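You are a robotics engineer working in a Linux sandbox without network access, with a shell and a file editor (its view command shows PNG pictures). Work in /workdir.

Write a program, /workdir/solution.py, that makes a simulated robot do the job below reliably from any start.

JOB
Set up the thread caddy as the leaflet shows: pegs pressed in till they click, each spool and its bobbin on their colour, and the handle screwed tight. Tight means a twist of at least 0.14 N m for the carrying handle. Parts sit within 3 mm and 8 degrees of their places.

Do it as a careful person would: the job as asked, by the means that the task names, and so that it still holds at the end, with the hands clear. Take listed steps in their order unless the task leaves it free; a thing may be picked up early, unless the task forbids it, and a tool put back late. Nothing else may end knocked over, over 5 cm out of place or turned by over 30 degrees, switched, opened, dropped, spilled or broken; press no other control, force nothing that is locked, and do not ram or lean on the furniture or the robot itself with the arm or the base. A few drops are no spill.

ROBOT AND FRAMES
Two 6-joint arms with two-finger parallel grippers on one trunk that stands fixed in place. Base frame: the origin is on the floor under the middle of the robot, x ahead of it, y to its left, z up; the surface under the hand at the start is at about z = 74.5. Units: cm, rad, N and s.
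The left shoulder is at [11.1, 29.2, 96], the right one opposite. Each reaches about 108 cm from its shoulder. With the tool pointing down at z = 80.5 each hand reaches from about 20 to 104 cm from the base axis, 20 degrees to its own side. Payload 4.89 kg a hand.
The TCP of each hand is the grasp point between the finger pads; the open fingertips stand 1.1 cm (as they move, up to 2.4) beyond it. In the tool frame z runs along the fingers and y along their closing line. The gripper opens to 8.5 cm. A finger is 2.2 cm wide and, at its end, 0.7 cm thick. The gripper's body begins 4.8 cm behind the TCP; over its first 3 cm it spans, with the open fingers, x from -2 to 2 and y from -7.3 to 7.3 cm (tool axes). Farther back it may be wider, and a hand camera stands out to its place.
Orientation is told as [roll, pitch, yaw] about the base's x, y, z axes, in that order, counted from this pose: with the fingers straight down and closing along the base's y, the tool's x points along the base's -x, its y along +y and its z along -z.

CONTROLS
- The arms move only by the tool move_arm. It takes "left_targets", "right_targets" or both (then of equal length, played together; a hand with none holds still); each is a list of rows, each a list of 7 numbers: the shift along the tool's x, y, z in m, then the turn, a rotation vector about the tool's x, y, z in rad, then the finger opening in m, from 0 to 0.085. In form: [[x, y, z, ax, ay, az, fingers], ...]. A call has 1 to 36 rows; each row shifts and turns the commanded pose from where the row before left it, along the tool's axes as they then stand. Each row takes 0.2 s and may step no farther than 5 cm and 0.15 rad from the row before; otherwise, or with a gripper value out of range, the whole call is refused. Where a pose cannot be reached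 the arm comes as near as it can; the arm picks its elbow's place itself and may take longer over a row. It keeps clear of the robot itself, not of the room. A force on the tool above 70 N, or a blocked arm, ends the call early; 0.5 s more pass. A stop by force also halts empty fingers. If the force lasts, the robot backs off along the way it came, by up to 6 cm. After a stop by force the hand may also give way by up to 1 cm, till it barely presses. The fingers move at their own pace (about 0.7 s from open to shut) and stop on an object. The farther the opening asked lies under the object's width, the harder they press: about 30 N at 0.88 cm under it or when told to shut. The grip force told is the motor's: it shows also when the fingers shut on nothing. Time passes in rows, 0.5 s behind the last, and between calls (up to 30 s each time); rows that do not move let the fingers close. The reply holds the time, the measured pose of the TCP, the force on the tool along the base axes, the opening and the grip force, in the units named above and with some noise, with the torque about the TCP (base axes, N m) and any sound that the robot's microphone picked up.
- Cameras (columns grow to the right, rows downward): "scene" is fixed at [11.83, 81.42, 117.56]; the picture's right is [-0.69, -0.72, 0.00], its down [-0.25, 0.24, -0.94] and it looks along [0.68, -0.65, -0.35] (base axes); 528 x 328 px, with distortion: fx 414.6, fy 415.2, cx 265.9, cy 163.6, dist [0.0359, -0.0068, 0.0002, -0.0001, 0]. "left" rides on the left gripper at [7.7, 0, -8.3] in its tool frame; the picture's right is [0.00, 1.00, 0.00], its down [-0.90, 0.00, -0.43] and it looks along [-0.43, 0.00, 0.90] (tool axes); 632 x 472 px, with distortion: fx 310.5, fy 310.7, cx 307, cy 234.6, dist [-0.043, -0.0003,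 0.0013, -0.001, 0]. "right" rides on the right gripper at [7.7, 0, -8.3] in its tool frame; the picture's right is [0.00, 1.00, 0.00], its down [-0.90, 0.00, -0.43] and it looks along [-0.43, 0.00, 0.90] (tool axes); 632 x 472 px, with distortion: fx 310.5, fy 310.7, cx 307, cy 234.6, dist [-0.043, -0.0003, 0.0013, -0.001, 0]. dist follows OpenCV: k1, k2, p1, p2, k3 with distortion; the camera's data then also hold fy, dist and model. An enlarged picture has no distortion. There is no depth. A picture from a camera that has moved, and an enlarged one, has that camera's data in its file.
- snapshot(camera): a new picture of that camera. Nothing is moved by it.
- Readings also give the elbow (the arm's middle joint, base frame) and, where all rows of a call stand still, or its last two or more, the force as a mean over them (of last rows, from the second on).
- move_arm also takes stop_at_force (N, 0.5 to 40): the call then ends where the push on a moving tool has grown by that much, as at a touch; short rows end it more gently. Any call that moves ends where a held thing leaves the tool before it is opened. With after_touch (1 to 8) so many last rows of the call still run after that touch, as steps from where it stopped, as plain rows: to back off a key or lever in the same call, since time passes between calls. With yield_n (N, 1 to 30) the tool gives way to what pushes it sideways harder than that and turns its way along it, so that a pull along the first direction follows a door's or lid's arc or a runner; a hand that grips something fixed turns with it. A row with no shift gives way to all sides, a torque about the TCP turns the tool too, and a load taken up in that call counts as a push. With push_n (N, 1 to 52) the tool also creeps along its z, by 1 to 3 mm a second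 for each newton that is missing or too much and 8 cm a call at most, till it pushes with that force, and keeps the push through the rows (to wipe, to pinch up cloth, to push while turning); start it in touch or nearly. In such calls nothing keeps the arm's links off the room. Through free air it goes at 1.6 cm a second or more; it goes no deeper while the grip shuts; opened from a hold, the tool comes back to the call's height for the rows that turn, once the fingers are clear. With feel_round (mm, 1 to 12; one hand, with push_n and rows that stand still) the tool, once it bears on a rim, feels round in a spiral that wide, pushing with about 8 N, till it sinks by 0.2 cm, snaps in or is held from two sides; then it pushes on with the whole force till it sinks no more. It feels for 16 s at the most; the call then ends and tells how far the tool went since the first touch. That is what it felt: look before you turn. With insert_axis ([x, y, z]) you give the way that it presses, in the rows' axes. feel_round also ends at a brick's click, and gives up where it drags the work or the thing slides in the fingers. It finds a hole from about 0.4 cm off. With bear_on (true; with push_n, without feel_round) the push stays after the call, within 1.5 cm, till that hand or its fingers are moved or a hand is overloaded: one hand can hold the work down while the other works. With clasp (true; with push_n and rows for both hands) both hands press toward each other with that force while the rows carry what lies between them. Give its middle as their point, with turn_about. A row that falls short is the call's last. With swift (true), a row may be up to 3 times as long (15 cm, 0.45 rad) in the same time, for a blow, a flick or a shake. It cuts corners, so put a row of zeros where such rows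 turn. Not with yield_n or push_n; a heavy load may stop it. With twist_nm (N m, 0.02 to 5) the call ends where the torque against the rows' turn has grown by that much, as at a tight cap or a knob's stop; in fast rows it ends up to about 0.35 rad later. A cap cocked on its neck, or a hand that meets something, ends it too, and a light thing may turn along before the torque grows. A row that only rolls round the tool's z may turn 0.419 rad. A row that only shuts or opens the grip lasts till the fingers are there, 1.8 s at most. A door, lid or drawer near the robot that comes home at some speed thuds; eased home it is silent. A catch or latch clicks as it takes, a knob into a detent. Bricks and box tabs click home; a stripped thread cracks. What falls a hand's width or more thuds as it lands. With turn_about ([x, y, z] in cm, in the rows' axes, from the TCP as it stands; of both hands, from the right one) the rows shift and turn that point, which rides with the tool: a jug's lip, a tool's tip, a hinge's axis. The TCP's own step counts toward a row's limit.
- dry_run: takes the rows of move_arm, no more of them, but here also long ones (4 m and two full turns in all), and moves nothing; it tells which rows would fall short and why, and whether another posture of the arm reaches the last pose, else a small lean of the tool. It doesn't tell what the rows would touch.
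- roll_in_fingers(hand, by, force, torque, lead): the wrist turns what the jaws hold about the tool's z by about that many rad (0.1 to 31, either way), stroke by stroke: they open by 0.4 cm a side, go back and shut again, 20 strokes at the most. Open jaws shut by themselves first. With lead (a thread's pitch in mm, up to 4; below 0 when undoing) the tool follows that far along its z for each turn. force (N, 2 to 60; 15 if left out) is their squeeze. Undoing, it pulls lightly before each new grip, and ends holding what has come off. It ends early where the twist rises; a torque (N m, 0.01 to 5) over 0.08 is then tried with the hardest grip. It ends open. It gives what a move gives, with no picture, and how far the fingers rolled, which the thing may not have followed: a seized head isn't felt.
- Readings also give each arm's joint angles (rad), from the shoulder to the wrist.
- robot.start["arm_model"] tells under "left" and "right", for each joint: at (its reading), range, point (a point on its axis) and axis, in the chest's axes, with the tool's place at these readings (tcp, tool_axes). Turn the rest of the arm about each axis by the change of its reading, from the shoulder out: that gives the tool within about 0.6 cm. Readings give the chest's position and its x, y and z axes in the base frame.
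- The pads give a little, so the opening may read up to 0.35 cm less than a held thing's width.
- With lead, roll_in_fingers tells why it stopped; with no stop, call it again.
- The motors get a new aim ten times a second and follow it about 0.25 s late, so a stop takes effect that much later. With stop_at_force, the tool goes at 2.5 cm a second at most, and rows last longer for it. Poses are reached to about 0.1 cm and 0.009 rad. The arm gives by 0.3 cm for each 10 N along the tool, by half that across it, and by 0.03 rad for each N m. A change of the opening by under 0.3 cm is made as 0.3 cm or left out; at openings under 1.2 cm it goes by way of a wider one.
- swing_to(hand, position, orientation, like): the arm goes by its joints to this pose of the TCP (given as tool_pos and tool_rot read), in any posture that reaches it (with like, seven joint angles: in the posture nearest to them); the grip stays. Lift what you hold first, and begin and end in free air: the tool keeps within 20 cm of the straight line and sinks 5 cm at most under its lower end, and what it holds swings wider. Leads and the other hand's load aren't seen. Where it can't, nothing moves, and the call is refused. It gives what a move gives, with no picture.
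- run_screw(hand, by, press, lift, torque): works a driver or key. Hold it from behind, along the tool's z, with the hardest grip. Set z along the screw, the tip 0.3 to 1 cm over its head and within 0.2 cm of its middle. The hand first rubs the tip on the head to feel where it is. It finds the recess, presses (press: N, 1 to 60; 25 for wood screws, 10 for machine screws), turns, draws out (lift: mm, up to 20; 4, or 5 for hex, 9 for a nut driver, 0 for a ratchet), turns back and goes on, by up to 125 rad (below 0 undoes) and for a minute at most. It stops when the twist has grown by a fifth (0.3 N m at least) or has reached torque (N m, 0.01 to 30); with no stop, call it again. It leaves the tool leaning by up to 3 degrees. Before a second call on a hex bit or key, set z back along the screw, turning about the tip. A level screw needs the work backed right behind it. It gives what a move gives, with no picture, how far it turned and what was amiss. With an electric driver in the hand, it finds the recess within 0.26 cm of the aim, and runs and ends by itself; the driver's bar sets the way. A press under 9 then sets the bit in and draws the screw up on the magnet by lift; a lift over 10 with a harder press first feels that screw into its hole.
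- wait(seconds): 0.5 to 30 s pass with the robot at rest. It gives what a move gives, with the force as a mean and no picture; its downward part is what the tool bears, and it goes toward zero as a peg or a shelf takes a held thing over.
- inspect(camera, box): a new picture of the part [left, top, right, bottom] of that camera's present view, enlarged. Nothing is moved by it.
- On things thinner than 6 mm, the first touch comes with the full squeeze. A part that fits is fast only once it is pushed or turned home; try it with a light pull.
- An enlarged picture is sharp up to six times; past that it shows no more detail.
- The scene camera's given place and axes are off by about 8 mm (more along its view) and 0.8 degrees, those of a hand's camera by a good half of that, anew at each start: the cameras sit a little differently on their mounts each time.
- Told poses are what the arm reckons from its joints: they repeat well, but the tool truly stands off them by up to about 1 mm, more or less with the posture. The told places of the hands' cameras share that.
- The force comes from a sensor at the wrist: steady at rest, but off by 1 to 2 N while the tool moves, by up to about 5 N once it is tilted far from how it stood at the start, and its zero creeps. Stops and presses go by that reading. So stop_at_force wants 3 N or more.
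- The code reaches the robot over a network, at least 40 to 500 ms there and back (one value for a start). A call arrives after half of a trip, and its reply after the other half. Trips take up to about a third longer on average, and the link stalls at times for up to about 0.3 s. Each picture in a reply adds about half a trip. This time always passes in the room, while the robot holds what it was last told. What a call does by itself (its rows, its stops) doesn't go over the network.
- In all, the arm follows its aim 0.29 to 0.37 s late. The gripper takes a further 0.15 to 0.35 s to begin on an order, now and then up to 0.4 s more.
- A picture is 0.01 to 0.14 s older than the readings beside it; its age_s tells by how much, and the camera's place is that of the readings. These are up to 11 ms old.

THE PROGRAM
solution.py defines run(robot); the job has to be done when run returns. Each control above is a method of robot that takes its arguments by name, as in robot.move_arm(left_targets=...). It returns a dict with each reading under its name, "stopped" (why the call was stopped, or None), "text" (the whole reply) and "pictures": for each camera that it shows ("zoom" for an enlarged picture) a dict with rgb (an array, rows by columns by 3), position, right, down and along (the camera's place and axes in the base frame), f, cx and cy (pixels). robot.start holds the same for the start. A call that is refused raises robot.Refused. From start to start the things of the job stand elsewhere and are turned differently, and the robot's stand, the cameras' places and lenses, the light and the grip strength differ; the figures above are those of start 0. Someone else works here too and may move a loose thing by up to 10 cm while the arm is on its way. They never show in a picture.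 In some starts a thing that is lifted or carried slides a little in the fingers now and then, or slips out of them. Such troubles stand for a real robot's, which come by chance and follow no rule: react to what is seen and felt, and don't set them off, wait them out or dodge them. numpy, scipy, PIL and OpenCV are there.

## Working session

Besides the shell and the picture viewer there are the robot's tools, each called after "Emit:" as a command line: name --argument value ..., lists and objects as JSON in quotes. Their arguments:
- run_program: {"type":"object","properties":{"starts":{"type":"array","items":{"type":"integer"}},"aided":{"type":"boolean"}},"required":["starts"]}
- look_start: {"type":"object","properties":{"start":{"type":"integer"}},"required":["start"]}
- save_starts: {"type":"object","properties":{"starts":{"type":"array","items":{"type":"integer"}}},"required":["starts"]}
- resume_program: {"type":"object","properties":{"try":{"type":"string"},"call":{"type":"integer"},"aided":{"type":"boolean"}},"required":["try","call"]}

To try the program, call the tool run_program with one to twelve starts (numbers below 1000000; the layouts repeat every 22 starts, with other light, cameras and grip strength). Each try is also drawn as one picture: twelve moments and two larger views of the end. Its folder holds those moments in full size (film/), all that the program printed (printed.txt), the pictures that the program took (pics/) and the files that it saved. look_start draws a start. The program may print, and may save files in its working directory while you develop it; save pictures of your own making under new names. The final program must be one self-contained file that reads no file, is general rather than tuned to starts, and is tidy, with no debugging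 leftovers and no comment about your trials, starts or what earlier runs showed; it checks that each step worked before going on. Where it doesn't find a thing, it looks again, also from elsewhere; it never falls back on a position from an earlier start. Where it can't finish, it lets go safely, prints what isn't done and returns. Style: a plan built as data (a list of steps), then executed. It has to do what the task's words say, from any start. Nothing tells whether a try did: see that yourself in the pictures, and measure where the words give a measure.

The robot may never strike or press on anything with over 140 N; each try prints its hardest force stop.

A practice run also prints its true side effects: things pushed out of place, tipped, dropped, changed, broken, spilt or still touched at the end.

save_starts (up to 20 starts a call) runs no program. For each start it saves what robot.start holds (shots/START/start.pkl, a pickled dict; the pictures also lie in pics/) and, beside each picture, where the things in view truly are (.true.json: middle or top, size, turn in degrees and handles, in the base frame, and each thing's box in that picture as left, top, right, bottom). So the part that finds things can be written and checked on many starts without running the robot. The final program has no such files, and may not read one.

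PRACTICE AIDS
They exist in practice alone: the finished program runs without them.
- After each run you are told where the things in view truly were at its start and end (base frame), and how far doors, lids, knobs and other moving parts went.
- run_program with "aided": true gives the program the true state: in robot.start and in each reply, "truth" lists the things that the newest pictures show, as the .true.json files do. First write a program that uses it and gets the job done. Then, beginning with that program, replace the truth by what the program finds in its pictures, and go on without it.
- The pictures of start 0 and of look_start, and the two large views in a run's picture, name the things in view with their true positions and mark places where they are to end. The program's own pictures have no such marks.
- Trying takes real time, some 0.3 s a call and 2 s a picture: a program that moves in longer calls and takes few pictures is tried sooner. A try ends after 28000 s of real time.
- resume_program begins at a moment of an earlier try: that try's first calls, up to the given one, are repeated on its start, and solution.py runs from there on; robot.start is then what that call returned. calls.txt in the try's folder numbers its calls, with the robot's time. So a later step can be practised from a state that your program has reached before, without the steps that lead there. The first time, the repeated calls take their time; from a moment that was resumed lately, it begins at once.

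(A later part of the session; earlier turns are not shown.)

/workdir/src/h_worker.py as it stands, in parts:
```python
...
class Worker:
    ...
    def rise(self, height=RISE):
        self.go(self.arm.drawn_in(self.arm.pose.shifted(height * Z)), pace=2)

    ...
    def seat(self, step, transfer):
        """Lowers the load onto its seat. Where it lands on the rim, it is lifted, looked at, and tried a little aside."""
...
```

```bash
cd /workdir && cat src/e_arm.py | sed -n 1,260p; grep -n "def find_held" -A32 src/d_parts.py; cat case.py mkres.py x_res.py
```

```text
# ---------------------------------------------------------------- arms

TOOL_DOWN = np.diag([-1.0, 1.0, -1.0])
CAMERA_PLACE = np.array([7.7, 0, -8.3])
WIDE_OPEN = 8.5
LOWER_BALL = unit(Box((-1, 1), (-1, 1), (-1, 0.01)).surface(0.25)[0])


@dataclass
class Pose:
    place: np.ndarray
    axes: np.ndarray

    def shifted(self, shift):
        return Pose(self.place + shift, self.axes)

    @property
    def yaw(self):
        return float(np.arctan2(-self.axes[0, 1], self.axes[1, 1]))


def tool_axes(yaw, lean):
    """The tool with a level closing line. A positive lean points the fingers away from the camera's side."""
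    return turn(yaw * Z) @ turn(-lean * Y) @ TOOL_DOWN


def fingertip(gap):
    """How far the fingertips stand beyond the TCP at this opening."""
    return float(np.sqrt(5.75 ** 2 - (gap / 2 - 0.55) ** 2) - 3.3)


def hand_shape(gap):
    return _hand_shape(round(float(gap) * 20) / 20)


def _hand_shape(gap):
    half, tip = gap / 2, fingertip(gap)
    blocks = [Box((-2, 2), (-3, 3), (-8.5, -4.8)), Box((-5.4, 3.6), (-3.6, 3.6), (-14, -8)),
              Box((3.6, 9.7), (-1.4, 1.4), (-12, -9.3)), Box((6.9, 9.5), (-1.4, 1.4), (-9.3, -8.0))]
    for side in (-1, 1):
        def finger(width, inner, outer, back, front):
            blocks.append(Box((-width, width), (side * inner, side * outer), (tip - back, tip - front)))
        finger(1.1, half, half + 0.75, 3.75, 0)
        finger(0.9, half + 0.7, half + 1.4, 4.2, 0.65)
        finger(2.0, half, half + 1.4, 6, 3.9)
        for k in range(3):
            finger(1.4, half, np.interp(k, (-0.7, 2), (half + 3.2, 7.3)), 11 if k == 2 else 5.4 + 1.3 * k, 4.1 + 1.3 * k)
    return Shape(*blocks)


class Arm:
    """One arm: its readings, its reach, its camera and its plain moves."""

    def __init__(self, robot, side):
        self.robot, self.side = robot, side
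        self.sign = 1 if side == "left" else -1
        self.mount, self.white = np.zeros(6), np.ones(3)
        model = robot.start["arm_model"][side]
        points, axes = np.array(model["point"]), np.array(model["axis"])
        self.root = points[0] + robot.start["chest position"]
        self.span = sum(np.linalg.norm(np.cross(points[b] - points[a], axes[1])) for a, b in ((1, 3), (3, 4)))
        self.sideways = (model["tcp"] - points[0]) @ axes[1]
        self.wrist_link = abs((points[6] - points[5]) @ axes[5])
        self.tool_length = abs((model["tcp"] - points[5]) @ axes[6])
        self.camera = View(robot.start["pictures"][side])
        self.read(robot.start)
        self.camera_axes = self.pose.axes.T @ self.camera.told_axes
        self.opening, self.load, self.load_gap = WIDE_OPEN, None, 0.0
        self.mishaps = []
        self.park = Pose(np.array([42, 52 * self.sign, 110.0]), TOOL_DOWN)

    def read(self, reply):
        tilt = Rotation.from_euler("xyz", reply[f"{self.side}_tool_rot"]).as_matrix()
        self.pose = Pose(np.array(reply[f"{self.side}_tool_pos"], float), tilt @ TOOL_DOWN)
        self.gap = reply[f"{self.side}_finger_gap"]
        self.moment = np.array(reply[f"{self.side}_moment"], float)
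        return reply

    def posture(self, pose):
        """For a pose: the spare reach, the wrist's roll and side bend, the arm's heading and its two wrist joints."""
        tool = pose.axes[:, 2]
        wrist = pose.place - self.tool_length * tool
        out = wrist - self.root
        heading = np.arctan2(out[1], out[0]) - np.arcsin(np.clip(self.sideways / np.hypot(*out[:2]), -1, 1))
        across = np.array([-np.sin(heading), np.cos(heading), 0])
        link = unit(np.cross(tool, across))
        inner = wrist - self.wrist_link * link
        spare = self.span - np.linalg.norm(np.cross(inner - self.root, across))
        roll = np.arctan2(np.cross(pose.axes[:, 0], -link) @ tool, pose.axes[:, 0] @ -link)
        return spare, roll, np.arcsin(abs(tool @ across)), heading, (wrist, inner, inner - self.sideways * across)

    def reaches(self, pose, spare=1.5):
        left, roll, bend, _, _ = self.posture(pose)
        return spare < left < 55 and abs(roll) < 2.9 and bend < 1.2 and self.sign * pose.place[1] > -35

    def mishaps_at(self, pose):
        """How often something has gone wrong in the present step with the hand at or over this pose."""
        return sum(np.linalg.norm((pose.place - other.place)[:2]) < 1.5 and np.linalg.norm(pose.axes - other.axes) < 0.5
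                   for other in self.mishaps)

    def drawn_in(self, pose):
        """The pose, brought toward the shoulder as far as is needed to reach it."""
        for _ in range(4):
            short = 1.0 - self.posture(pose)[0]
            if short > 0:
                wrist = pose.place - self.tool_length * pose.axes[:, 2]
                pose = pose.shifted((short + 0.1) * unit((self.root - wrist) * [1, 1, 0]))
        return pose

    def bulk(self, pose, gap):
        """Points on the hand and round the joints of the wrist."""
        joints = (pose.place - 18 * pose.axes[:, 2], *self.posture(pose)[4])
        return np.concatenate([self.hand(pose, gap).points(0.35)]
                              + [joint + radius * LOWER_BALL for joint, radius in zip(joints, (5.5, 6.5, 6.5, 6.5))])

    def between(self, a, b, pace, swivel=0.14):
        """Poses from a to b along a straight line, turning the way that the wrist's range allows."""
        (_, roll_a, _, heading_a, _), (_, roll_b, _, heading_b, _) = self.posture(a), self.posture(b)
        allowed = roll_b - roll_a + heading_b - heading_a
        yaw = allowed + wrapped(b.yaw - a.yaw - allowed)
        rest = Rotation.from_matrix(turn(-yaw * Z) @ b.axes @ a.axes.T).as_rotvec()
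        count = int(np.ceil(max(np.linalg.norm(b.place - a.place) / pace,
                                np.linalg.norm(rest + yaw * Z) / swivel, 1e-3)))
        return [Pose(a.place + t * (b.place - a.place), turn(t * yaw * Z) @ turn(t * rest) @ a.axes)
                for t in np.arange(1, count + 1) / count]

    def play(self, rows, **options):
        rows = [[float(x) for x in row] + [self.opening / 100] for row in rows]
        reply = self.read(self.robot.move_arm(**{f"{self.side}_targets": rows}, **options))
        if self.load and self.gap < self.load_gap - 0.35:
            self.load = None
            raise Lost("it has slipped out of the fingers")
        return reply

    def move(self, *goals, pace=4.0, **options):
        """Passes through the goals in straight lines. Gives the last reply, which tells of any stop."""
        path = [self.pose]
        for goal in goals:
            path += self.between(path[-1], goal, pace)
        rows = [np.r_[(b.place - a.place) @ a.axes / 100, Rotation.from_matrix(a.axes.T @ b.axes).as_rotvec()]
                for a, b in zip(path, path[1:])]
        for first in range(0, len(rows), 36):
            reply = self.play(rows[first:first + 36], **options)
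            if reply["stopped"]:
                break
        return reply

    def set_fingers(self, opening):
        self.opening = float(np.clip(opening, 0, WIDE_OPEN))
        return self.play([np.zeros(6)] * 3)

    def hand(self, pose=None, gap=None):
        pose = pose or self.pose
        return Body(hand_shape(self.gap if gap is None else gap), pose.place, pose.axes)

    def jaws(self):
        """The fingers and the space between them."""
        half = self.gap / 2 + 0.7
        return Body(Shape(Box((-1, 1), (-half, half), (-4.8, fingertip(self.gap) - 0.2))), self.pose.place, self.pose.axes)

    def take(self, body):
        """Notes that the hand holds this body."""
        self.load = replace(body, place=(body.place - self.pose.place) @ self.pose.axes, axes=self.pose.axes.T @ body.axes)
        self.load_gap = self.gap

    def held(self, pose=None):
        pose = pose or self.pose
        return replace(self.load, place=pose.place + pose.axes @ self.load.place, axes=pose.axes @ self.load.axes)

    def slack(self):
        """How far the load could slide down and still hang in the fingers."""
        return float(np.clip(self.held().points(0.5)[:, 2].max() - self.hand().points(0.35)[:, 2].min(), 0.5, 5.5))

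    def pose_to_put(self, target):
        """The nearest pose that has the load where the target is."""
        axes = swing(self.held().axis, target.axis) @ self.pose.axes
        return Pose(target.place - axes @ self.load.place, axes)

    def camera_at(self, pose, gap=None):
        """What the camera's view would be at this pose, without a picture."""
        view = copy.copy(self.camera)
        view.told_eye, view.told_axes = pose.place + pose.axes @ CAMERA_PLACE, pose.axes @ self.camera_axes
        view.blockers = [self.hand(pose, gap)]
        view.remount(self.mount)
        return view

    def picture(self, target=None, width=None):
        """A new picture: the whole view, or an enlarged one that is so wide at the target."""
        if target is None:
            taken = self.robot.snapshot(camera=self.side)["pictures"][self.side]
        else:
            camera = self.camera_at(self.pose)
            half = np.minimum(width / camera.pixel_size(target), camera.size[0]) * camera.size / camera.size[0] / 2
            centre = np.clip(camera.project(target), half, camera.size - half)
            box = [int(round(x)) for x in np.r_[centre - half, centre + half]]
            taken = self.robot.inspect(camera=self.side, box=box)["pictures"]["zoom"]
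        return View(taken, self.mount, [self.hand()], self.white)

    def aimed_at(self, target, yaw, slant, distance, above_axis=0.1):
        """The pose from which the camera sees the target at this slant from straight down."""
        axes = tool_axes(yaw, slant + above_axis - angle_between(self.camera_axes[:, 2], Z))
        eye = target - distance * (turn(yaw * Z) @ [np.sin(slant), 0, -np.cos(slant)])
        return Pose(eye - axes @ CAMERA_PLACE, axes)
207:def find_held(body, view, others, jaws, slack):
208-    """A held part, which may have slid down by up to the slack, and how well the picture bears it out.
209-
210-    Between the jaws only the edges that run across the way of a slide tell of it: the others pass for the fingers'.
211-    """
212-    in_the_open = unexplained(view, [jaws])
213-
214-    def scores(guess, shifts=np.zeros((1, 3))):
215-        points, directions = seen_edges(guess, view, others, 0.1)
216-        if len(points) < 8:
217-            return np.full(len(shifts), -np.inf)
218-        along, down = (unit(view.project(points + 0.01 * way) - view.project(points)) for way in (directions, Z))
219-        telling = np.abs((along * down).sum(1)) < 0.8
220-        counts = np.maximum(sample(in_the_open, view.project(points + shifts[:, None])), telling)
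221-        return ((edge_match(view, points, directions, shifts, 0.05) - 0.3) * counts).sum(1) / max(telling.sum(), 8)
222-
223-    steady = fit(body, [view], others, (0.08, 0.05, 0.04, 0.006, 0.012, 0.001), narrowing(0.2), jaws.axes)
224-    centred = body.moved((steady[0].middle - body.middle) @ jaws.axes[:, 1] * jaws.axes[:, 1])
225-    drops = np.outer(np.arange(-1.0, slack, 0.03), -Z)
226-    likeliest = centred.moved(drops[scores(centred, drops).argmax()])
227-    slid = fit(likeliest, [view], others, (0.15, 0.05, 0.2, 0.006, 0.03, 0.001), narrowing(0.2), jaws.axes)
228-    return slid if scores(slid[0])[0] > scores(steady[0])[0] + 0.1 else steady
229-
230-
231-def find_caddy_near(caddy, views, others):
232-    """The caddy, which should be about where it was but may have been moved, and how well the pictures bear it out."""
233-    def fitted(guess):
234-        return fit(guess, views, others, (0.15, 0.15, 0.001, 1e-4, 1e-4, 0.003), narrowing(0.3), step=0.25)
235-
236-    best = fitted(caddy)
237-    for radius, widest in ((2.5, 0.15), (11, 0.5)):
238-        if best[1] < 0.55:
239-            guesses = [slide(caddy.moved(np.zeros(3), turn(yaw * Z)), views, [], disc(radius, 0.1 + radius / 40), 0.15)
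from sv import *
np.set_printoptions(precision=2,suppress=True,linewidth=200)
def mk(b): return None if b is None else Body(globals()[b[0]],b[1],b[2],b[3])
def case(path):
    D=pickle.load(open(glob.glob(path)[0],'rb')); V=[]
    for d in D['views']:
        v=View.__new__(View); v.__dict__.update(d); v.of_interest=True; v.rgb=cv2.imdecode(d['rgb'],1); v.blockers=[Body(hand_shape(v.hand[2]),v.hand[0],v.hand[1])]; V.append(v)
    D['views']=V; D['body']=mk(D['body']); D['others']=[mk(o) for o in D['others']]
    return D
class FakeRobot:
    start=pickle.load(open(sorted(glob.glob('/workdir/shots/*/start.pkl'))[0],'rb'))
def restore(S):
    """Worker from a saved state"""
    w=Worker(FakeRobot,PLAN); c=w.scene=Scene(PLAN,mk(S['caddy'])); c.rack=mk(S['rack'])
    c.ground=Relief(mk(S['frame']),(cv2.imdecode(S['heights'],-1)/100+TABLE_Z).astype(np.float32),S['limits'])
    c.loose={PLAN[k]:mk(b) for k,b in S['loose'].items()}; c.done=[PLAN[k] for k in S['done']]
    for a,d in zip(w.arms,S['arms']):
        a.mount,a.white,a.opening,a.pose,a.gap=d['mount'],d['white'],d['opening'],Pose(*d['pose']),d['gap']
        if a.side==S['arm']: w.arm=a
    return w
def state(run,k): return restore(pickle.load(open(glob.glob(f'runs/{run}/state{k:02d}.pkl')[0],'rb')))
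@functools.lru_cache(None)
def picfiles(run):
    ns=[int(l.split()[0]) for l in open(f'runs/{run}/calls.txt') if 'inspect' in l or 'snapshot' in l]
    return dict(zip(ns,sorted(glob.glob(f'runs/{run}/pics/*.png'),key=lambda f:int(f.split('/')[-1].split('_')[0]))[3:]))
def pic(run,n,arm,gap=0):
    f=picfiles(run)[n]; d=json.load(open(f[:-3]+'json')); d['rgb']=cv2.imread(f)[...,::-1].copy()
    v=View(d,arm.mount,[],arm.white); axes=v.told_axes@arm.camera_axes.T; v.blockers=[arm.hand(Pose(v.told_eye-axes@([7.7,-.115,-8.28] if arm.side=='left' else [7.735,.08,-8.395]),axes),gap)]; v.tag=n
    return v
def parts(b,V,o):
    return f"sup {fit(b,V,o,[1e-4]*6,(0.05,))[1]:.2f} paint {paint_match(b,V,o).mean():.2f}"
def crop(v,b,others=(),size=300,outline=True,pad=1.3):
    u=v.project(b.points(.5)); c=(u.min(0)+u.max(0))/2; h=np.ptp(u,axis=0).max()/2*pad; s=size/2/h
    im=cv2.warpAffine(v.rgb,np.array([[s,0,size/2-s*c[0]],[0,s,size/2-s*c[1]]]),(size,size),flags=cv2.INTER_CUBIC)
    if outline:
        for p in (v.project(seen_edges(b,v,list(others),.2)[0])-c)*s+size/2: cv2.circle(im,(int(p[0]*8),int(p[1]*8)),8,(0,255,255),-1,cv2.LINE_AA,3)
    return im
import pickle,base64,sys,glob,re
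S=[]
for f in sys.argv[1:]:
    D=pickle.load(open(f,'rb')); n=int(re.search(r'start(\d+)',f).group(1))
    st=pickle.load(open(glob.glob(f'shots/*{n}/start.pkl')[0] if not glob.glob(f'shots/{n}/start.pkl') else f'shots/{n}/start.pkl','rb'))
    S.append(dict(state=D['state'],step=D['step'],arm_model=st['arm_model'])); print(f,D['state']['n'])
open('x_res.py','w').write('import base64\n_S=pickle.loads(base64.b64decode(%r))\n'%base64.b64encode(pickle.dumps(S)).decode()+'''
def _mk(b): return None if b is None else Body(globals()[b[0]],b[1],b[2],b[3])
< truncated lines 285-305 >
...GEmxBCCOEmpJJLSSWVVFJJJZVUSyqppJJKKqmkkmpJJZUUvinL039omqZX0zRNh8PhcDgcj8OhtVNr7dTa5X2cWmt3d18cTp/dtVNrrf1AbH/C5fIOjn9Fa6fWvp5Ta619LQ+tnVpbrZ6tVqtnm9Xq2Wr1s7V2au37Wa2erVarZ6vNZrPZls1mE0IIIdyEEEK4CSHkUlJJJZVUUkkl1ZJKKqmkkkoqqaRaUkklbb4py9OfNE2vpmmaDofD4XA4HA5fHqfW2qm1drq8j9ZO7dAOd18cTq21U2s/ENsfcbm8g+MPObXWTl9Pa6fWvp5Ta62tVqvVs9XqxYvVavXsZzu11k7fz7PVavVstVq92GzLZrPZbDYhhBBuQgghhJsQSwgllVRSSSWVVHIpqaSSSiqppJJqSSWVVD74pixPf8Y0vZqm6XA4HA6Hw+FwaK2dWj/aqbXL+zi1dnf3xaEd7lo7tdbaD8T2+10u7+D4Y1o7tfb1nFprp6+ntVNrq9Wz1Wr1bLVZPVutfrbWTq19P6vVs9Vq9Wy12pbNZrPZbDabEEK4CSGEEG5iCSGEUFJJJZVUUsmlpJJKKqmkkkqqJZVUUll9U5an/9Y0vZqmw+FwOBwOh88Od+3UWju11trlPTz0o50O7XD3xaGdWmun1n4gtn/R5fIOjv/cqbV2+npaO7X29Zxaa6dnq9Xq2Wq1evFitXr2s51aa6fv59lqtXq2Wq3Lsw82m81ms9lsNiGEcBNCCOEmlhBCCDchlVRSSSWXkkoqqaSSSiqp5FJSSSV9Y5anP296NU2Hw+FwOHx2OBwOp9baqbV2au3yPk7t7svj7tAOd621U2vt9AOx/TaXyzv4/Gf1o51a+3pOrbXT19PaqbXV6tlqtXq2Wm2el9Vq8dd76Ec7tfb9rFbPy2q1erZarTabzWaz2Ww2mxDCTQghhFhuQggh3IQQUkkllVxKKqmkkkoqqaSSS0kllfCNWZ7+F9Or6XA4HD47HA6Hw+GutVNr7dRaa5f38NBOh3b48rg7tHZqrZ1a+4HY/gmXyzv4/BecWmvta3noRzu19vWcWmunZ6vV6tlqtS7PPnixevaznVpr7ftZrVarZ6vV6tnqxeY7m81ms9lsNiHchBBCLOEmhBBCuAkhhJJKqiWVVFJJJZVUUkm1pJJK2nxjlqdhenU4fHY4HA6Hw+FwaKfW2qm1dmrt8j5OX9zdHdrhy+PUWju11k4/ENuvcbm8g89Da6fWvp5Ta619LQ/9aKf/uz04hLV1bdeDfH3nec9eez7hHRlDAQJCCYYacjAEBAkFRRXFEBAkVBHqimnA0SBIHa0hkGDAkNaBaQAHCEIVYAhNMFWkDeJba67z3P9A/3v/Yoo5R7L2HNcVUco6SilLKaUt5fBrdxEj4m1KWUopSyllaa21F6211tq2XWzbPrbtYtu2bdsutm3btu3m6nZc3VzdXN1c3VzdXN1c3VyPm6ubq5urL34wxx+9+v98dTqdTqfT6XQ6nV5FxIiIERHj6WPEaXz16tUpIkbkHiPik+g/5+npA3xlREQ8yl3EiHicERFRSilLKWUpX/xk+cNGRMTblFLKUkpZSvmitdZae9Faa9vFtu1j27aLbdu27WLbtm3bLrbrcXN1c3VzdXN1c3VzdXN1O65urm6ubsoP5qi6n06n0+l0Op1Op9MpYkTEiIgR8fQxXr367jS+ehUjIkZExCfx8ieenj7A16uIEfE4IyLiUe4iRkQpSyllKaUsrfxhESPibUpZSilLKWUprbXWWmvtRWsX2z62bdsutm3btu1i27Ztu9jHtl3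dXN1c3VzdXN1c3Vzdjqubq5urmx/OUVfn/XQ6nU6n0+l0On03ImJExIiI8fQxTnF69d1pRMSIiBHxSbz8GU9PH+DrnzEiYjxOxIh4nBERUUopSyllKeWLL/6wERHjbZZSylJKWUopX7TWWmuttdZeXI5t27btYtu2bdsutm3btn1cbNu23VzdXN1c3VzdXN1cj5urm6ub7Ydz1D/mdN5Pp9PpdDqdTqeIGBExImJEPH2E8eq7U5xeRYyIGBERn8TL1dPTB/j6JyJGxOOMiBiPEzEiSllKKUspZSntD4sYEW9TylJKWUopSymttdZaa621Ptq2bdu2XWzbtm0X27Zt2z4utm3btu3m6ubq5urm6uZ63FzdXN20H85Rf9bpdDrvp9PpdPrq9CpGRIyIGBERTx/hmzi9+u4UIyJGRIyIT+LF09NH+PrnjIgYjxMxIh5nRMRYSilLKWUppXyx/CEjIsbbLKWUpZSylFKWn7TWWmuttT5aa9u2bdvFtm3btl1s27aP7WLbtm3bLrarm6ubq5vrcXN1c3Vz9cUP56h/zul0Op3301en0+k0ImJExIiIEfH0/u6+e3WK06uIGBExImJ8Ei//wNPTB/j6F0SMiMcZETEeJ2JElLKUUpZSylLKz37tLmJEvE0pSyllKaUspZTWWmuttT5aa61t27ZdbNu2bdvFtu1j27aLbdu27WLbtqubq5vrcXN1c3VztfxwjvpXnE6nr07n/XQ6nV5FjIgYETEiIp7e35+K03evThEjIkZEjIhP4uXvenr6AF//ohER8Sh3ESPicUZEjKWUspRSllLK8pPDr42IiLcppZSllLKUUpbyRXvRWuujtdZaa23btu1i27Ztu9j2sW3bdrFt27ZtF9u2bTdXt+Pq5urm6uYHdNS/5qvT6XQ6nc776RQjIkZEjIgYEU/vb7w6xem7EREjIkZEjE/i5e94evoAX/+yiBHxOCMi4lHuIkZEKUspZSmlLKWUP/ZLdxEj4m1KWUopSyllKaUsrbX2crTWWmuttbZt28W2bdu2Xexj27btYtu2bdsutm3btu12XN1c3Vxd/ICO+redTqfT6XQ6nfdXETEiYkTEiIjx9P7GV69enSJiRMSIiBHxSbz8D56ePsDXv2pERDzKXcSIeJwREVFKKUspZSmlLGX5tRER8TallLKUUpZSylLKF6310Vp70VprrbW2bRfbtm3bdjm2bdu27WLbtm272LZt2/ZxsV3dXN20H9BRf8npdDqdTqfTKWJE7jEiYkTEiHh6b3ffncZXr2JExIiIERHxSbz8TU9PH+DrXxcxIh5nREQ8yl3EiChlKaUspZSllLL8WsSIeJtSllLKUkpZSilL6aO11lpr7UVrrbW2bRfbtm37uNi2bdu2i23btm272LZt28fFtm1XN1/8gI76K06n0+l0Op2+GxExImLkHjEiYjy9v9Or704jIkZEjIgYEZ/Ey3/h6ekDfP2vjIgYjxMxIh5nRESUUspSSllKKUsph18aETHeZimlLKWUpZSylFLHF6211lprrbUXrbW2XWzbto9tu9i2bdsutm3btu1i27Z9bNvFtm3b8gM66j92Op1Op9PpFBEjIkZEjIiYe8TTexunOL2KGBExImJERHwSL3/N09MH+PrfihgRjzMiYjxOxIgoZSmlLKWUpZSy/FrEiHibUpZSylJKWUcpZSmltdZaa6211lp70drFtm372LaLbdu2bbvYtm3bLrZtH9u2XWzb9sUP6aj/1Ol0Op2+Or2KEREjIkZEjIgYT+/t9f7qu1OMiBgRMSJiRHwSL/+hp6cP8PV/MiJiPE7EiHicERFjKaUspZSllLKUcvilERHjbZZSylJHKUspZSmlLD9prbXWWmuttdZaa9u2j23bLrZt27btYtu2bdsu9rFt23axbe0HddR/6XT66nQ6nUZEjIgYETEiYkQ8va+7U5z3VxExImJExIiI8Um8/CVPTx/g2/8hYu4RjzMiYjxOxIgoZSmlLKWUdZRSll+LmHvE29RRllLKUkpZSilLKaW11lprrbXWWmuttX1s27ZtF9u2bdvFtm3btl3sY9u2bbvYflhH/S2n0+l0Or2KGBExImJExIiIeHpff+q7V6eIEbnHiIgRESPik3j5tzw9fYBvf8+IiPE4EXOPeJwREWMppSx1lLKUUpZSDr80ImK8zVJKWUopSyllKaUs5Yv2orXWWmuttdZa66Nt27ZtF9u2bdt2sW3btl2Obdu2bbsoP6yj/rbT6XQ6nWJExIiIEREjIkbE0/v6Jk7fjYgYETFyjxgRMT6Jw9RLDAAAC0hJREFUlz/v6ekDfPsqYkQ8zoiI8TgRc4+ooyyllKWUspRSlsPvu4sYEW9TylJKWUopSyllKaUsrbX2orXWWmu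ttT5aa9u2bRfbtm3bdrFt27aP7WLbtm374gd21P/idDqdTq8iYkTEiIgRESMi4uk93b16dYqIEREjIkZEzD3ik3j5Fzw9fYBvPxsREY9yFzEiHmdExFhKKUspZSmlLKUcfmlERLxNKaUspZSllLKUUpZSvmittdZetNZaa3201lrbtm272LZt2y62bdvHtl1s27a1H9pR/7vT6XQ6RYyIGBExImJExIh4ek9jfPUqRkSMiBgRMSJifBI//1lPTx/g2z8iYkQ8zoiIeJS7iBFRylJKWUopSyllOfy+u4gR8TalLKWUpZSylFKWUspSWmuttdbai9ZHa6211tq2bRfbtm3bdrFt+9i2i23bth/cUf+P0+l0+m5ExIiIEREjIkZEjKf3NL47jYgYETEiYkTEiPgkfv5HPT19gG//tBER8Sh3ESPicUZERCmlLKWUpZSylHL4pRER8TallLKUUpZSylJKWUopX7TWWmuttT7ai9Zaa621bbvYtm3btottH9u2bRfbVn5wR/19p9PpFBEjIkZEjIgYETEint7PXZxeRYyIGBExImJERHwSP//s6ekDfPvnRYyIxxkREY9yFzEiSllKKUspZSmlLL8WMSLeppSllLKUUpZSylJKWUpprbXWWuujtdbai9Zaa23bLrZt27aLfWzbtm0X209+eEeN01enVzEiYkTEiIgRESMixtP7ufvuFCMiRkSMiBgRMSI+iZ+/eXr6AN/+VSMixuNEjIjHGRERpZSylFKWUspSyuGXRkSMt1lKKUspZSmlLKWUpZSy/KS11lofrbXWWmutvWitte1i27Zt28fFtm3bdvHiN+BY7byfTiMiRkSMiBgRMSJiRDy9n7vTq4gYETEiYkTEiIj4JH7+e56ePsC3f1PEiHicERHjcSJGRClLKWUppSyllOXXIkbE25SylFKWUspSSllKKUsppbXW+mittdZaa6211l60drFt27bt42Lbtm3bfhOO9Q87nfdXESMiRkSMiBgRMSIint7PnzpFjIgYETEiYkTEiPgkfv4/PT19gG//nhER43EiRsTjjIgYSyllKaUspZSllMMvjYgYb7OUUpZSylJKWUopSyllKV+0F3201lprrbXWWmuttda2bdv2sV1s27Zt5TfhWP+U0ylGRO4jIkZEjIgYETEint7PN9+NiBgRMSJiRMSIiPFJ/Pw/e3r6AN/+AxEj4nFGRIzHiRgRpSyllKWUspRSlsPvu4sYEW9TylJKWUopSyllKaUspZSlj9bai9Zaa6211lprrbXWtm0f27ZdbNv2k9+IY/2J06uIGBExIvcYETEiYkREPL2X3zlFxIiIEREjIkZEjIhP4uf/ztPTB/j214yIiEe5ixgRjzMiYiyllKWUspRSllIOvzQiIt6mlFKWUspSSllKKUspZSl1fNFaa629aK211lprrbXWWtvHtm3bxba9+M041r/oFDEiYkTEiIiRe8SIiBHx9F7GqxgRMSJiRMSIiBER45P4+b/29PQBvv3nIkbE44yIiEe5ixgRpSyllKWUspRSlsPvu4sYEW9TylJKWUopSyllKaWOpZSylNZaa6219qK11lprrbXWWh/btm0X2z/kN+RYf953IyJGRIyIGBExImLuETGe3surEREjIkZEjIgYETEiPomf/4anpw/w7W8aERGPchcxIh5nRESUUspSSllKKUsph18aERFvU0opSyllKaWso5SylFKWUsoXrbXWWmuttRettdZaa3201rZt2y7+yG/Isf4NETEiYkTEiIgRESMiRsTT+7jfX0WMiBgRMSJiRMSIiPgkfv6rnp4+wLf/XsSIeJwREfEodxEjopSllLKUUpZSyvJrESPibUpZSilLHaUspZSllLKUUpZSWmuttdZaa621F6211kdrrbVt237ym3Ksf1eMiBgRMSJiRMSIiBER4+l9jBgRuY+IGBExImJExIj4JH7+9z09fYDX/83cI2I8TsSIeJwREVFKKUspZSmlrKOUwy/NPSLG2yyljrKUUpZSylJKWUopSyll+UlrrbXWWmuttdbaiz5aa621tr34jTnWXxERIyJGRIyIGBExImJEPL2PPxURIyJG5B4jIkZEjIiIT+Lnv+jp6QO8/t8iRsTjzD0ixuNEjIhSllLKUkcpSyll+bWIEfE2pSyllKWUspRSllLKUkpZSimttdZaa6211lrro7X2orXW2ovfnGP9J2JExIiIEREjIkZEjIiIp/fwOxEjIkZEjIgYuUeMiBgRn8TP/7qnpw/w+veNiBiPEzEiHmfuETGWUkdZSilLKWUp5fBLIyLG2yyllKWUspRSllLKUkpZSilL+aK9aK211lprrfXRWmuttRftJ79Bx/rPRMSIiBERIyJGRIyIGBFP7+FuRMSIiBE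RIyJGRMw9IsYn8fO/7OnpA7zeRYyIxxkRMR4nYkSUspRSllLKUkpZDr/vLmJEvE0pSyllKaUspZSllLKUUpZSytJaay9aa6211kdrrbXWWvsjv0nH+m/EiIgRESMiRkSMiBgREU/v4XciRkSMiBgRMSJiRMSI+CS+/LOenj7A69WIiHiUu4gR8TgjIsZSSllKKUspZSnl8EsjIuJtSillKaUspZSllLKUUpZSylLKF6211tqL1vporbXWWmsvfrOO9bdFxIiIEREjIkZEjIgYEU/v4W5ExIiIEREjIkZEjIgYn8SXf9LT0wd4/SdEjIjHGRERj3IXMSJKWUopSyllKaUsh993FzEi3qaUpZSylFKWUspSSllKKUspZSmttdZaa328aK211lr7yW/Ysf5XMSJiRMSIiBERIyJGRIyn93AXMSJiRMSIiBERIyJGxCfx5ebp6QO8/okREfEodxEj4nFGREQppSyllKWUspRy+KUREfE2pZSylFKWUspSSllKKUspZSmlfNFaa6310VprL1prrfymHev/EhEjIkZEjIgYETEiYkQ8vYe7EREjIkZEjIgYETEiIj6JL56ePsLrvyRiRDzOiIh4lLuIEVHKUkpZSilLKWX5tYgR8TalLKWUpZSylFKWUspSSllKKUsprbXWR2uttdZae/Gbd6z/V4yIGBExImJExIiIERHj6T3cRYyIGBExImJExIiIEfFJfPkHnp4+wOtfMCJiPE7EiHicERFRSilLKWUppSylHH5pRMR4m6WUspRSllLKUkpZSilLKWUppSw/aa2P1lprrbX2k0/gWBERIyJGRIyIGBExImJEPL2HuxERIyJGRIyIGBExIiI+iS9/19PTB3j9d0SMiMcZETEeJ2JElLKUUpZSylJKWX4tYkS8TSlLKWUppSyllKWUspRSllLKUkppfbTWWmuttfIpHH98ESNyjxERIyJGRIyIGBERT+/hdyJGRIyIGBExImJExIj4JL78HU9PH+D1LxsRMR4nYkQ8zoiIsZRSllLKUkpZSjn80oiI8TZLKWUppSyllKWUspRSllLKUkpZ6viivWittdbap3H88T8uIkZEjNwjRkSMiBgRMSKe3sPdiIgRESMiRkSMiBgRMT6JL/+jp6cP8PofiRgRjzMiYjxOxIgoZSmlLKWUpZSyHH7fXcSIeJtSllLKUkpZSilLKWUppSyl1LGUUpbWWnvR2hefyPHH/4wYETEiYkTE3CNiRMSIiHh6D78TMSJiRMSIiBERIyJGxCfx5W95evoAr3/diIh4lLuIEfE4IyLGUkpZSilLKWUp5fBLIyLibUopZSmlLKWUpZSylFLWUUpZSilLKV+01lorn8r/D6ffA9uIv2dZAAAAAElFTkSuQmCClHSUYowGbGltaXRzlGgJaAxLAIWUaA6HlFKUKEsBSwJLAoaUaisEAACJQyD8zMzMzEw4wMxlZmZmhkXAWGVmZmZmIUDMaGZmZoZFQJR0lGKMBWZyYW1llChqJAQAAGgJaAxLAIWUaA6HlFKUKEsBSwOFlGorBAAAiUMYB6fMHeIhVEBjazl06fgvwM3MzMzMzFJAlHSUYmgJaAxLAIWUaA6HlFKUKEsBSwNLA4aUaisEAACJQ0iMbHNn3hfvPyFASHZMQc4/AAAAAAAAAAAhQEh2TEHOv4xsc2feF+8/AAAAAAAAAAAAAAAAAAAAAAAAAAAAAAAAAQAAAAAA8D+UdJRiaCF0lIwFbG9vc2WUfZQoSwQojANQRUeUaAloDEsAhZRoDoeUUpQoSwFLA4WUaisEAACJQxjZlwbFhIBPQLCJf4M3yTfA6XFg6AjgUkCUdJRiaAloDEsAhZRoDoeUUpQoSwFLA0sDhpRqKwQAAIlDSKSPD/yd7WC/MmDBgwXo7L81dNePBHTbP8SlBdfL82W/KRWA7BZ02z9OGavG/efsPxcSHv7z/++/FR8OYPl/Rz8WOWIPcRdrv5R0lGJoIXSUSw8ojApQSU5DVVNISU9OlGgJaAxLAIWUaA6HlFKUKEsBSwOFlGorBAAAiUMY2KKFC4XnV0Ak0hJyOlggQPLPN6wBylJAlHSUYmgJaAxLAIWUaA6HlFKUKEsBSwNLA4aUaisEAACJQ0hBmC/m05XrP0J+fl05q9o/H2u2Ij530j8WH1KPSpPavzHhGKCmBu0/KBS2MFfDsb+D6Dsjn5nSv6zpmqKLt66/NbxMl/uO7j+UdJRiaCF0lEsRKIwEVEFQRZRoCWgMSwCFlGgOh5RSlChLAUsDhZRqKwQAAIlDGALs/q6wqFNAZx7CSOxoSMAo/+CjDM1SQJR0lGJoCWgMSwCFlGgOh5RSlChLAUsDSwOGlGorBAAAiUNIzyRi////7z8/53b2chfxPu/j+XdfoQe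/09P5Is4X8b5wMbL////vP2JARp/Q3f6+mElL+06hBz+0qOkbA97+PvTaOP///+8/lHSUYmghdJRLEiiMBkhBTkRMRZRoCWgMSwCFlGgOh5RSlChLAUsDhZRqKwQAAIlDGGNx75c0RlRAN0AgBiOSL0C5FDDVoiFTQJR0lGJoCWgMSwCFlGgOh5RSlChLAUsDSwOGlGorBAAAiUNIHFW//kn6oj8UhdgEOLrhP3EbayRQneo/97XGUulHmr80KGCHEqTqP0rYeeZZteG/nZJunqv3779LSBML8lJLvxaCRtA7FKc/lHSUYmghdJRLDCiMBkJPQkJJTpRoCWgMSwCFlGgOh5RSlChLAUsDhZRqKwQAAIlDGHdylUuaulJAi4vfIp5WN8CKjDnaKI9TQJR0lGJoCWgMSwCFlGgOh5RSlChLAUsDSwOGlGorBAAAiUNIxpZNyFm1Wr/wik+uArrlv8Nd9mRgfue/+Vwgv22WVD9kOyokZH7nv+pod0sAuuU/pnHPjvv/778g2HF0oCYoP1w5oiUdy2A/lHSUYowFZ3JlZW6UdJRLDShqnwQAAGgJaAxLAIWUaA6HlFKUKEsBSwOFlGorBAAAiUMYALSVKIiLSUDjFZX2bNQ+wPuGkPnrtVJAlHSUYmgJaAxLAIWUaA6HlFKUKEsBSwNLA4aUaisEAACJQ0hZcilRihnvPzRHrN97gZo/vOUJBQP3zb+3mek8ceOeP6uzdZBDG+8/wrbgTXbJzT/mCnhYNObNPxfNFClV2s2/oYYWw9c07j+UdJRijARibHVllHSUSw4oap8EAABoCWgMSwCFlGgOh5RSlChLAUsDhZRqKwQAAIlDGBi4JX+w7FJA5UyN0dfgQ8C2PHyL1MxSQJR0lGJoCWgMSwCFlGgOh5RSlChLAUsDSwOGlGorBAAAiUNIbsje////7z/uISU66wvzPkNIjDsk+uk+q8pLqukL875wGOn////vP3uUtcRbyb6+8S870Cj66b7w5YJhZMi+PoU59f///+8/lHSUYowGcHVycGxllHSUSxAojAdUSElNQkxFlGgJaAxLAIWUaA6HlFKUKEsBSwOFlGorBAAAiUMYlD72aChdTkCzCv1D4CVBwPO14iXdzFJAlHSUYmgJaAxLAIWUaA6HlFKUKEsBSwNLA4aUaisEAACJQ0jE0zb+///vPw6X51a/PxW/6qDLcgMF4z6Yvf3/yD8VP90mNP3//+8/ZjG42AlCEL90E7aCUALjvteFA3kWQhA/xAby/v//7z+UdJRiaCF0lHWMBGRvbmWUXZQoSwBLAUsCSwNLBUsGSwdLCEsJSwpLC2WMA2FybZSMBXJpZ2h0lIwEYXJtc5RdlCh9lCiMBW1vdW50lGgJaAxLAIWUaA6HlFKUKEsBSwaFlGorBAAAiUMw63xt7qdVpr+hmppZPTrPP+zlBdC2Dcq/JIv1KPiuaD/vnaZrUxtgPziE3I51uYY/lHSUYowFd2hpdGWUaAloDEsAhZRoDoeUUpQoSwFLA4WUaisEAACJQxgzMzMzMzPzP1ZVVVVVVfI/iIiIiIiI8D+UdJRijAdvcGVuaW5nlEdAIQAAAAAAAIwEcG9zZZRoCWgMSwCFlGgOh5RSlChLAUsDhZRqKwQAAIlDGLgehetR+ERAexSuR+H6SUBSuB6F64FbQJR0lGJoCWgMSwCFlGgOh5RSlChLAUsDSwOGlGorBAAAiUNITeuEnPf/779GmfR751lgPw14Q0usamA/ZNTv9UpiYD+3bdCg9//vP0WZ9HvnWWA/YS2xG01iYL9j1O/1SmJgP03rhJz3/++/lHSUYoaUjANnYXCUR0Ag8KPXCj1xdX2UKGrfBAAAaAloDEsAhZRoDoeUUpQoSwFLBoWUaisEAACJQzD54CksnljOv6zfi0tLc86/XTwAyXGv6T/KOt6fLitFP59F0Sn6yXE/Z4ymUHawTT+UdJRiauYEAABoCWgMSwCFlGgOh5RSlChLAUsDhZRqKwQAAIlDGHh3d3d3d/E/iIiIiIiI8D8iIiIiIiLuP5R0lGJq7QQAAEdAIQAAAAAAAGruBAAAaAloDEsAhZRoDoeUUpQoSwFLA4WUaisEAACJQxgpXI/C9XhSQEjhehSuBzjAAAAAAAAwVkCUdJRiaAloDEsAhZRoDoeUUpQoSwFLA0sDhpRqKwQAAIlDSIg4/B1VYuG/UbbDoWSd6r/6g00URFW9PwvOLrB7Fuq/Ys3j4iHE4T/s+F72GRbFP2+XDpU2rsm/8Lsi7QINcL+gRxHCXlnvv5R0lGKGlGr8BAAAR0AhD1wo9cKPdWV1ahMBAABLDGoUAQAAfZQojARsZWZ0lH2UKIwCYXSUXZQoRz+6t/4IrvsrRz/QfK6nR9gGRwAAAAA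AAAAARz/6DTBqKxcFRz/+MKkVN5+pRz/5IrFwT/Q0Rz+6t/4IrvsrZYwFcmFuZ2WUXZQoXZQoR8AHvIn0Cih4R0AHvIn0Cih4ZV2UKEe/+odp7CzkZUc//0a86FM7EGVdlChHAAAAAAAAAABHAAAAAAAAAABlXZQoRz+h37k4m1IAR0AG5hKDkELZZV2UKEe/8m5Dqnm7rkdAEw8an752yWVdlChHwAe8ifQKKHhHQAe8ifQKKHhlXZQoR8AIb0SRKYiQR0AIb0SRKYiQZWWMBXBvaW50lF2UKF2UKEdAGAAAAAAAAEdARQAAAAAAAEcAAAAAAAAAAGVdlChHQBI9cKPXCj1HQDxFHrhR64VHAAAAAAAAAABlXZQoR0ASPXCj1wo9R0A8RR64UeuFRwAAAAAAAAAAZV2UKEdAMLMzMzMzM0dARBcKPXCj10dARIzMzMzMzWVdlChHQErhR64UeuFHQEIlHrhR64VHQDzzMzMzMzNlXZQoR0BKOFHrhR64R0A3qPXCj1wpR0A88zMzMzMzZV2UKEdATzMzMzMzM0dANp64UeuFH0dAMvXCj1wo9mVljARheGlzlF2UKF2UKEcAAAAAAAAAAEcAAAAAAAAAAEe/8AAAAAAAAGVdlChHP7qmTC+De0pHP+/Tw2ETQE9HAAAAAAAAAABlXZQoRwAAAAAAAAAARwAAAAAAAAAARwAAAAAAAAAAZV2UKEc/uqZML4N7Skc/79PDYRNAT0cAAAAAAAAAAGVdlChHv7qmTC+De0pHv+/Tw2ETQE9HAAAAAAAAAABlXZQoRz/v08NhE0BPR7+6pkwvg3tKRz9SBbwBo24vZV2UKEe/UgW8AaNuL0e/Gjbi6xxDLUc/8AAAAAAAAGVljAZzbGlkZXOUXZQoiYmJiYmJiWWMA3RjcJRdlChHQE80euFHrhRHQDaeuFHrhR9HQBMKPXCj1wpljAl0b29sX2F4ZXOUXZQoXZQoR7/wAAAAAAAAR78aNuLrHEMtR79SBbwBo24vZV2UKEe/Gjbi6xxDLUc/8AAAAAAAAEc/Gjbi6xxDLWVdlChHP1IFvAGjbi9HPxo24uscQy1Hv/AAAAAAAABlZXWMBXJpZ2h0lH2UKGoaBQAAXZQoR79hHww0waisR7+IT0xubZvlRwAAAAAAAAAARz/8a2WpqASWRz/8OscQyylfRz/5If8uSOinR79ldonKGL1mZWocBQAAXZQoXZQoR8AHvIn0Cih4R0AHvIn0Cih4ZV2UKEe/+odp7CzkZUc//0a86FM7EGVdlChHAAAAAAAAAABHAAAAAAAAAABlXZQoRz+h37k4m1IAR0AG5hKDkELZZV2UKEe/8m5Dqnm7rkdAEw8an752yWVdlChHwAe8ifQKKHhHQAe8ifQKKHhlXZQoR8AIb0SRKYiQR0AIb0SRKYiQZWVqJQUAAF2UKF2UKEdAGAAAAAAAAEfARQAAAAAAAEcAAAAAAAAAAGVdlChHQBgeuFHrhR9HwDwzMzMzMzNHAAAAAAAAAABlXZQoR0AYHrhR64UfR8A8MzMzMzMzRwAAAAAAAAAAZV2UKEdAFfXCj1wo9kfARKZmZmZmZkdARUAAAAAAAGVdlChHQEX64UeuFHtHwESwo9cKPXFHQEF64UeuFHtlXZQoR0BF/rhR64UfR8A8rhR64UeuR0BBeuFHrhR7ZV2UKEdASv64UeuFH0fAPLMzMzMzM0dAOPXCj1wo9mVlai4FAABdlChdlChHAAAAAAAAAABHAAAAAAAAAABHP/AAAAAAAABlXZQoRz9gYk3S8an8Rz/wAAAAAAAARwAAAAAAAAAAZV2UKEcAAAAAAAAAAEcAAAAAAAAAAEcAAAAAAAAAAGVdlChHP2BiTdLxqfxHP/AAAAAAAABHAAAAAAAAAABlXZQoR79gYk3S8an8R7/wAAAAAAAARwAAAAAAAAAAZV2UKEe/8AAAAAAAAEc/YGJN0vGp/Ee/Gjbi6xxDLWVdlChHPxo24uscQy1HAAAAAAAAAABHv/AAAAAAAABlZWo3BQAAXZQoiYmJiYmJiWVqOQUAAF2UKEdASv64UeuFH0fAPLMzMzMzM0dAJYUeuFHrhWVqOwUAAF2UKF2UKEe/8AAAAAAAAEe/RvAGjbi6x0e/Gjbi6xxDLWVdlChHv0bwBo24usdHP/AAAAAAAABHAAAAAAAAAABlXZQoRz8aNuLrHEMtRwAAAAAAAAAAR7/wAAAAAAAAZWV1dXVlLg=='))

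def _mk(b): return None if b is None else Body(globals()[b[0]],b[1],b[2],b[3])
def _drag(s, r, b, step): L(' dragged to', s.scene.caddy.to_local(s.scene.loose[step].middle), 'from', b)
_wrap(Worker, 'drag', lambda s, step: s.scene.caddy.to_local(s.scene.loose[step].middle), _drag)
def _run(robot):
    global TRIES; TRIES = 4
    start = dict(robot.start); pics = {}
    for side in ('left', 'right'):
        rep = robot.snapshot(camera=side); pics[side] = rep['pictures'][side]
    start.update(robot.r.wait(seconds=.5)); start['pictures'] = pics
    D = min(_S, key=lambda D: sum(np.linalg.norm(a['pose'][0] - start[sd + '_tool_pos']) for a, sd in zip(D['state']['arms'], ('left', 'right'))))
    S = D['state']; start['arm_model'] = D['arm_model']; robot.start = start
    w = Worker(robot, PLAN); c = w.scene = Scene(PLAN, _mk(S['caddy'])); c.rack = _mk(S['rack'])
    c.ground = Relief(_mk(S['frame']), (cv2.imdecode(S['heights'], -1) / 100 + TABLE_Z).astype(np.float32), S['limits'])
    c.loose = {PLAN[k]: _mk(b) for k, b in S['loose'].items()}; c.done = [PLAN[k] for k in S['done']]
    for a, d in zip(w.arms, S['arms']):
        a.mount, a.white, a.opening = d['mount'], d['white'], d['opening']
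        if a.side == S['arm']: w.arm = a
    w.surveyed_for = PLAN[D['step']]
    w.do(PLAN[D['step']]); w.park()
```

```bash
cd /workdir
cat > solution.py <<'E'
def run(robot):
    def show(r):
        print(r['stopped'], r['right_tool_pos'], r['right_ft_force'], r['right_finger_gap'], [l for l in r['text'].split('\n') if 'heard' in l])
        print([(t['name'], t.get('middle')) for t in r.get('truth', []) if 'peg' in t['name'] or 'caddy' in t['name']])
    show(robot.start)
    show(robot.wait(seconds=0.6))
    show(robot.snapshot(camera='right'))
    import numpy as np
    from scipy.spatial.transform import Rotation
    R = Rotation.from_euler('xyz', robot.start['right_tool_rot']).as_matrix() @ np.diag([-1., 1, -1])
    for k in range(5):
        show(robot.move_arm(right_targets=[list(np.array([0, 0, .003]) @ R) + [0, 0, 0, 0]] + [[0] * 7] * 3))
    show(robot.snapshot(camera='right'))
E
sed -n 236,250p src/d_parts.py; grep -n "KINDS = " -B22 -A26 src/b_parts.py | cut -c1-170
```

```text
    best = fitted(caddy)
    for radius, widest in ((2.5, 0.15), (11, 0.5)):
        if best[1] < 0.55:
            guesses = [slide(caddy.moved(np.zeros(3), turn(yaw * Z)), views, [], disc(radius, 0.1 + radius / 40), 0.15)
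                       for yaw in np.arange(-widest, widest + 0.01, 0.03)]
            guess = max(guesses, key=lambda found: found[1])[0]
            guess, _ = fit(guess, views, [], (0.4, 0.4, 0.001, 1e-4, 1e-4, 0.03), narrowing(0.5), step=0.25)
            best = max(best, fitted(guess), key=lambda found: found[1])
    return best


def find_rack(caddy, views, ground, last_seen=None):
    """The pegs' rack: a bar of wood on the mat beside the caddy. If none shows, it is where it was last seen."""
    wood = mosaic(ground, views, ("wood",), MAT_Z + RACK.high[2] - 0.3)[0] > 0.5
    open_mat = cv2.erode((np.abs(ground.plus([caddy]).widened(1) - MAT_Z) < 0.1).astype(np.uint8), square(19))
62-    cost: float
63-    offsets: tuple = (0, 0.5)
64-    endwise: bool = False
65-
66-
67-@dataclass(frozen=True)
68-class Kind:
69-    """A sort of loose part.
70-
71-    It is spotted by a patch of one of its paints, of about the area given. Its entry is how far it goes down
72-    over, or into, the thing that takes it.
73-    """
74-
75-    name: str
76-    shape: Shape
77-    paints: tuple
78-    patch: float
79-    reversible: bool
80-    entry: float
81-    grips: tuple
82-
83-
84:KINDS = {kind.name: kind for kind in (
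85-    Kind("pincushion", PINCUSHION, ("cushion", "brown"), 22, False, 0.8, (
86-        Grip(2.1, 4.98, 1.15, 0), Grip(2.1, 4.98, 0.85, 0.5), Grip(2.0, 4.98, 0.55, 2), Grip(1.3, 4.98, 1.0, 2),
87-        Grip(0.8, 4.98, 0.55, 3))),
88-    Kind("tape measure", TAPE, ("pink",), 20, False, 0.8, (
89-        Grip(1.8, 4.4, 0.85, 0), Grip(1.8, 4.4, 0.6, 1), Grip(1.0, 4.4, 0.8, 2), Grip(1.7, 4.4, 1.1, 2),
90-        Grip(0.4, 4.4, 0.6, 3))),
91-    Kind("spool", SPOOL, ("thread",), 8, True, 6.38, (
92-        Grip(4.2, 3.19, 2.2, 0), Grip(4.2, 3.19, 1.3, 0.6), Grip(3.0, 3.19, 1.3, 0.4), Grip(3.0, 3.19, 0.9, 0.6),
93-        Grip(3.0, 3.19, 0.6, 1.5), Grip(4.2, 3.19, 0.25, 5), Grip(2.2, 4.4, 0.9, 1, endwise=True),
94-        Grip(2.2, 4.4, -0.7, 3, endwise=True))),
95-    Kind("handle", HANDLE, ("brown",), 26, False, 0.8, (
96-        Grip(9.1, 3.38, 1.5, 0), Grip(9.1, 3.38, 0.9, 1.5), Grip(4.4, 1.25, 0.9, 0.2), Grip(4.4, 1.25, 0.6, 0.8),
97-        Grip(6.3, 1.45, 0.6, 2), Grip(0.6, 2.68, 0.9, 4))),
98-    Kind("peg", PEG, ("varnish",), 4, True, 1.42, (
99-        Grip(4.1, 0.6, 1.9, 0), Grip(4.1, 0.6, 1.1, 0.5), Grip(5.5, 0.6, 1.3, 1), Grip(5.5, 0.6, 0.6, 1.2),
100-        Grip(7.0, 0.6, 0.6, 2), Grip(3.9, 0.6, 0.14, 2, (0, 0.95)), Grip(5.5, 0.6, 0.14, 2.5, (0, 0.95)),
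101-        Grip(7.0, 0.6, 0.14, 4, (0, 0.95)), Grip(3.9, 7.8, 0.18, 4, (0, 0.5, 0.8, 1.0), True))),
102-    Kind("bobbin", BOBBIN, ("thread",), 1.3, True, 1.98, (
103-        Grip(1.1, 2.09, 0.95, 0), Grip(1.1, 2.09, 0.75, 0.5), Grip(1.1, 2.09, 0.55, 1.5), Grip(1.1, 2.09, 0.4, 3),
104-        Grip(0.6, 2.09, 0.6, 1), Grip(1.1, 2.09, 0.2, 5), Grip(0.6, 1.2, 0.6, 1, endwise=True),
105-        Grip(0.6, 1.2, 0.1, 3, endwise=True))),
106-    Kind("thimble", THIMBLE, ("shine", "sheen"), 2.2, False, 1.4, (
107-        Grip(1.4, 1.76, 1.05, 0), Grip(1.4, 1.76, 0.75, 0.5), Grip(1.3, 1.76, 0.5, 1.5), Grip(1.3, 1.76, 0.35, 2.5),
108-        Grip(1.65, 1.76, 0.35, 2.5), Grip(0.8, 1.8, 0.35, 3), Grip(1.15, 2.3, 0.5, 3, endwise=True))),
109-)}
```

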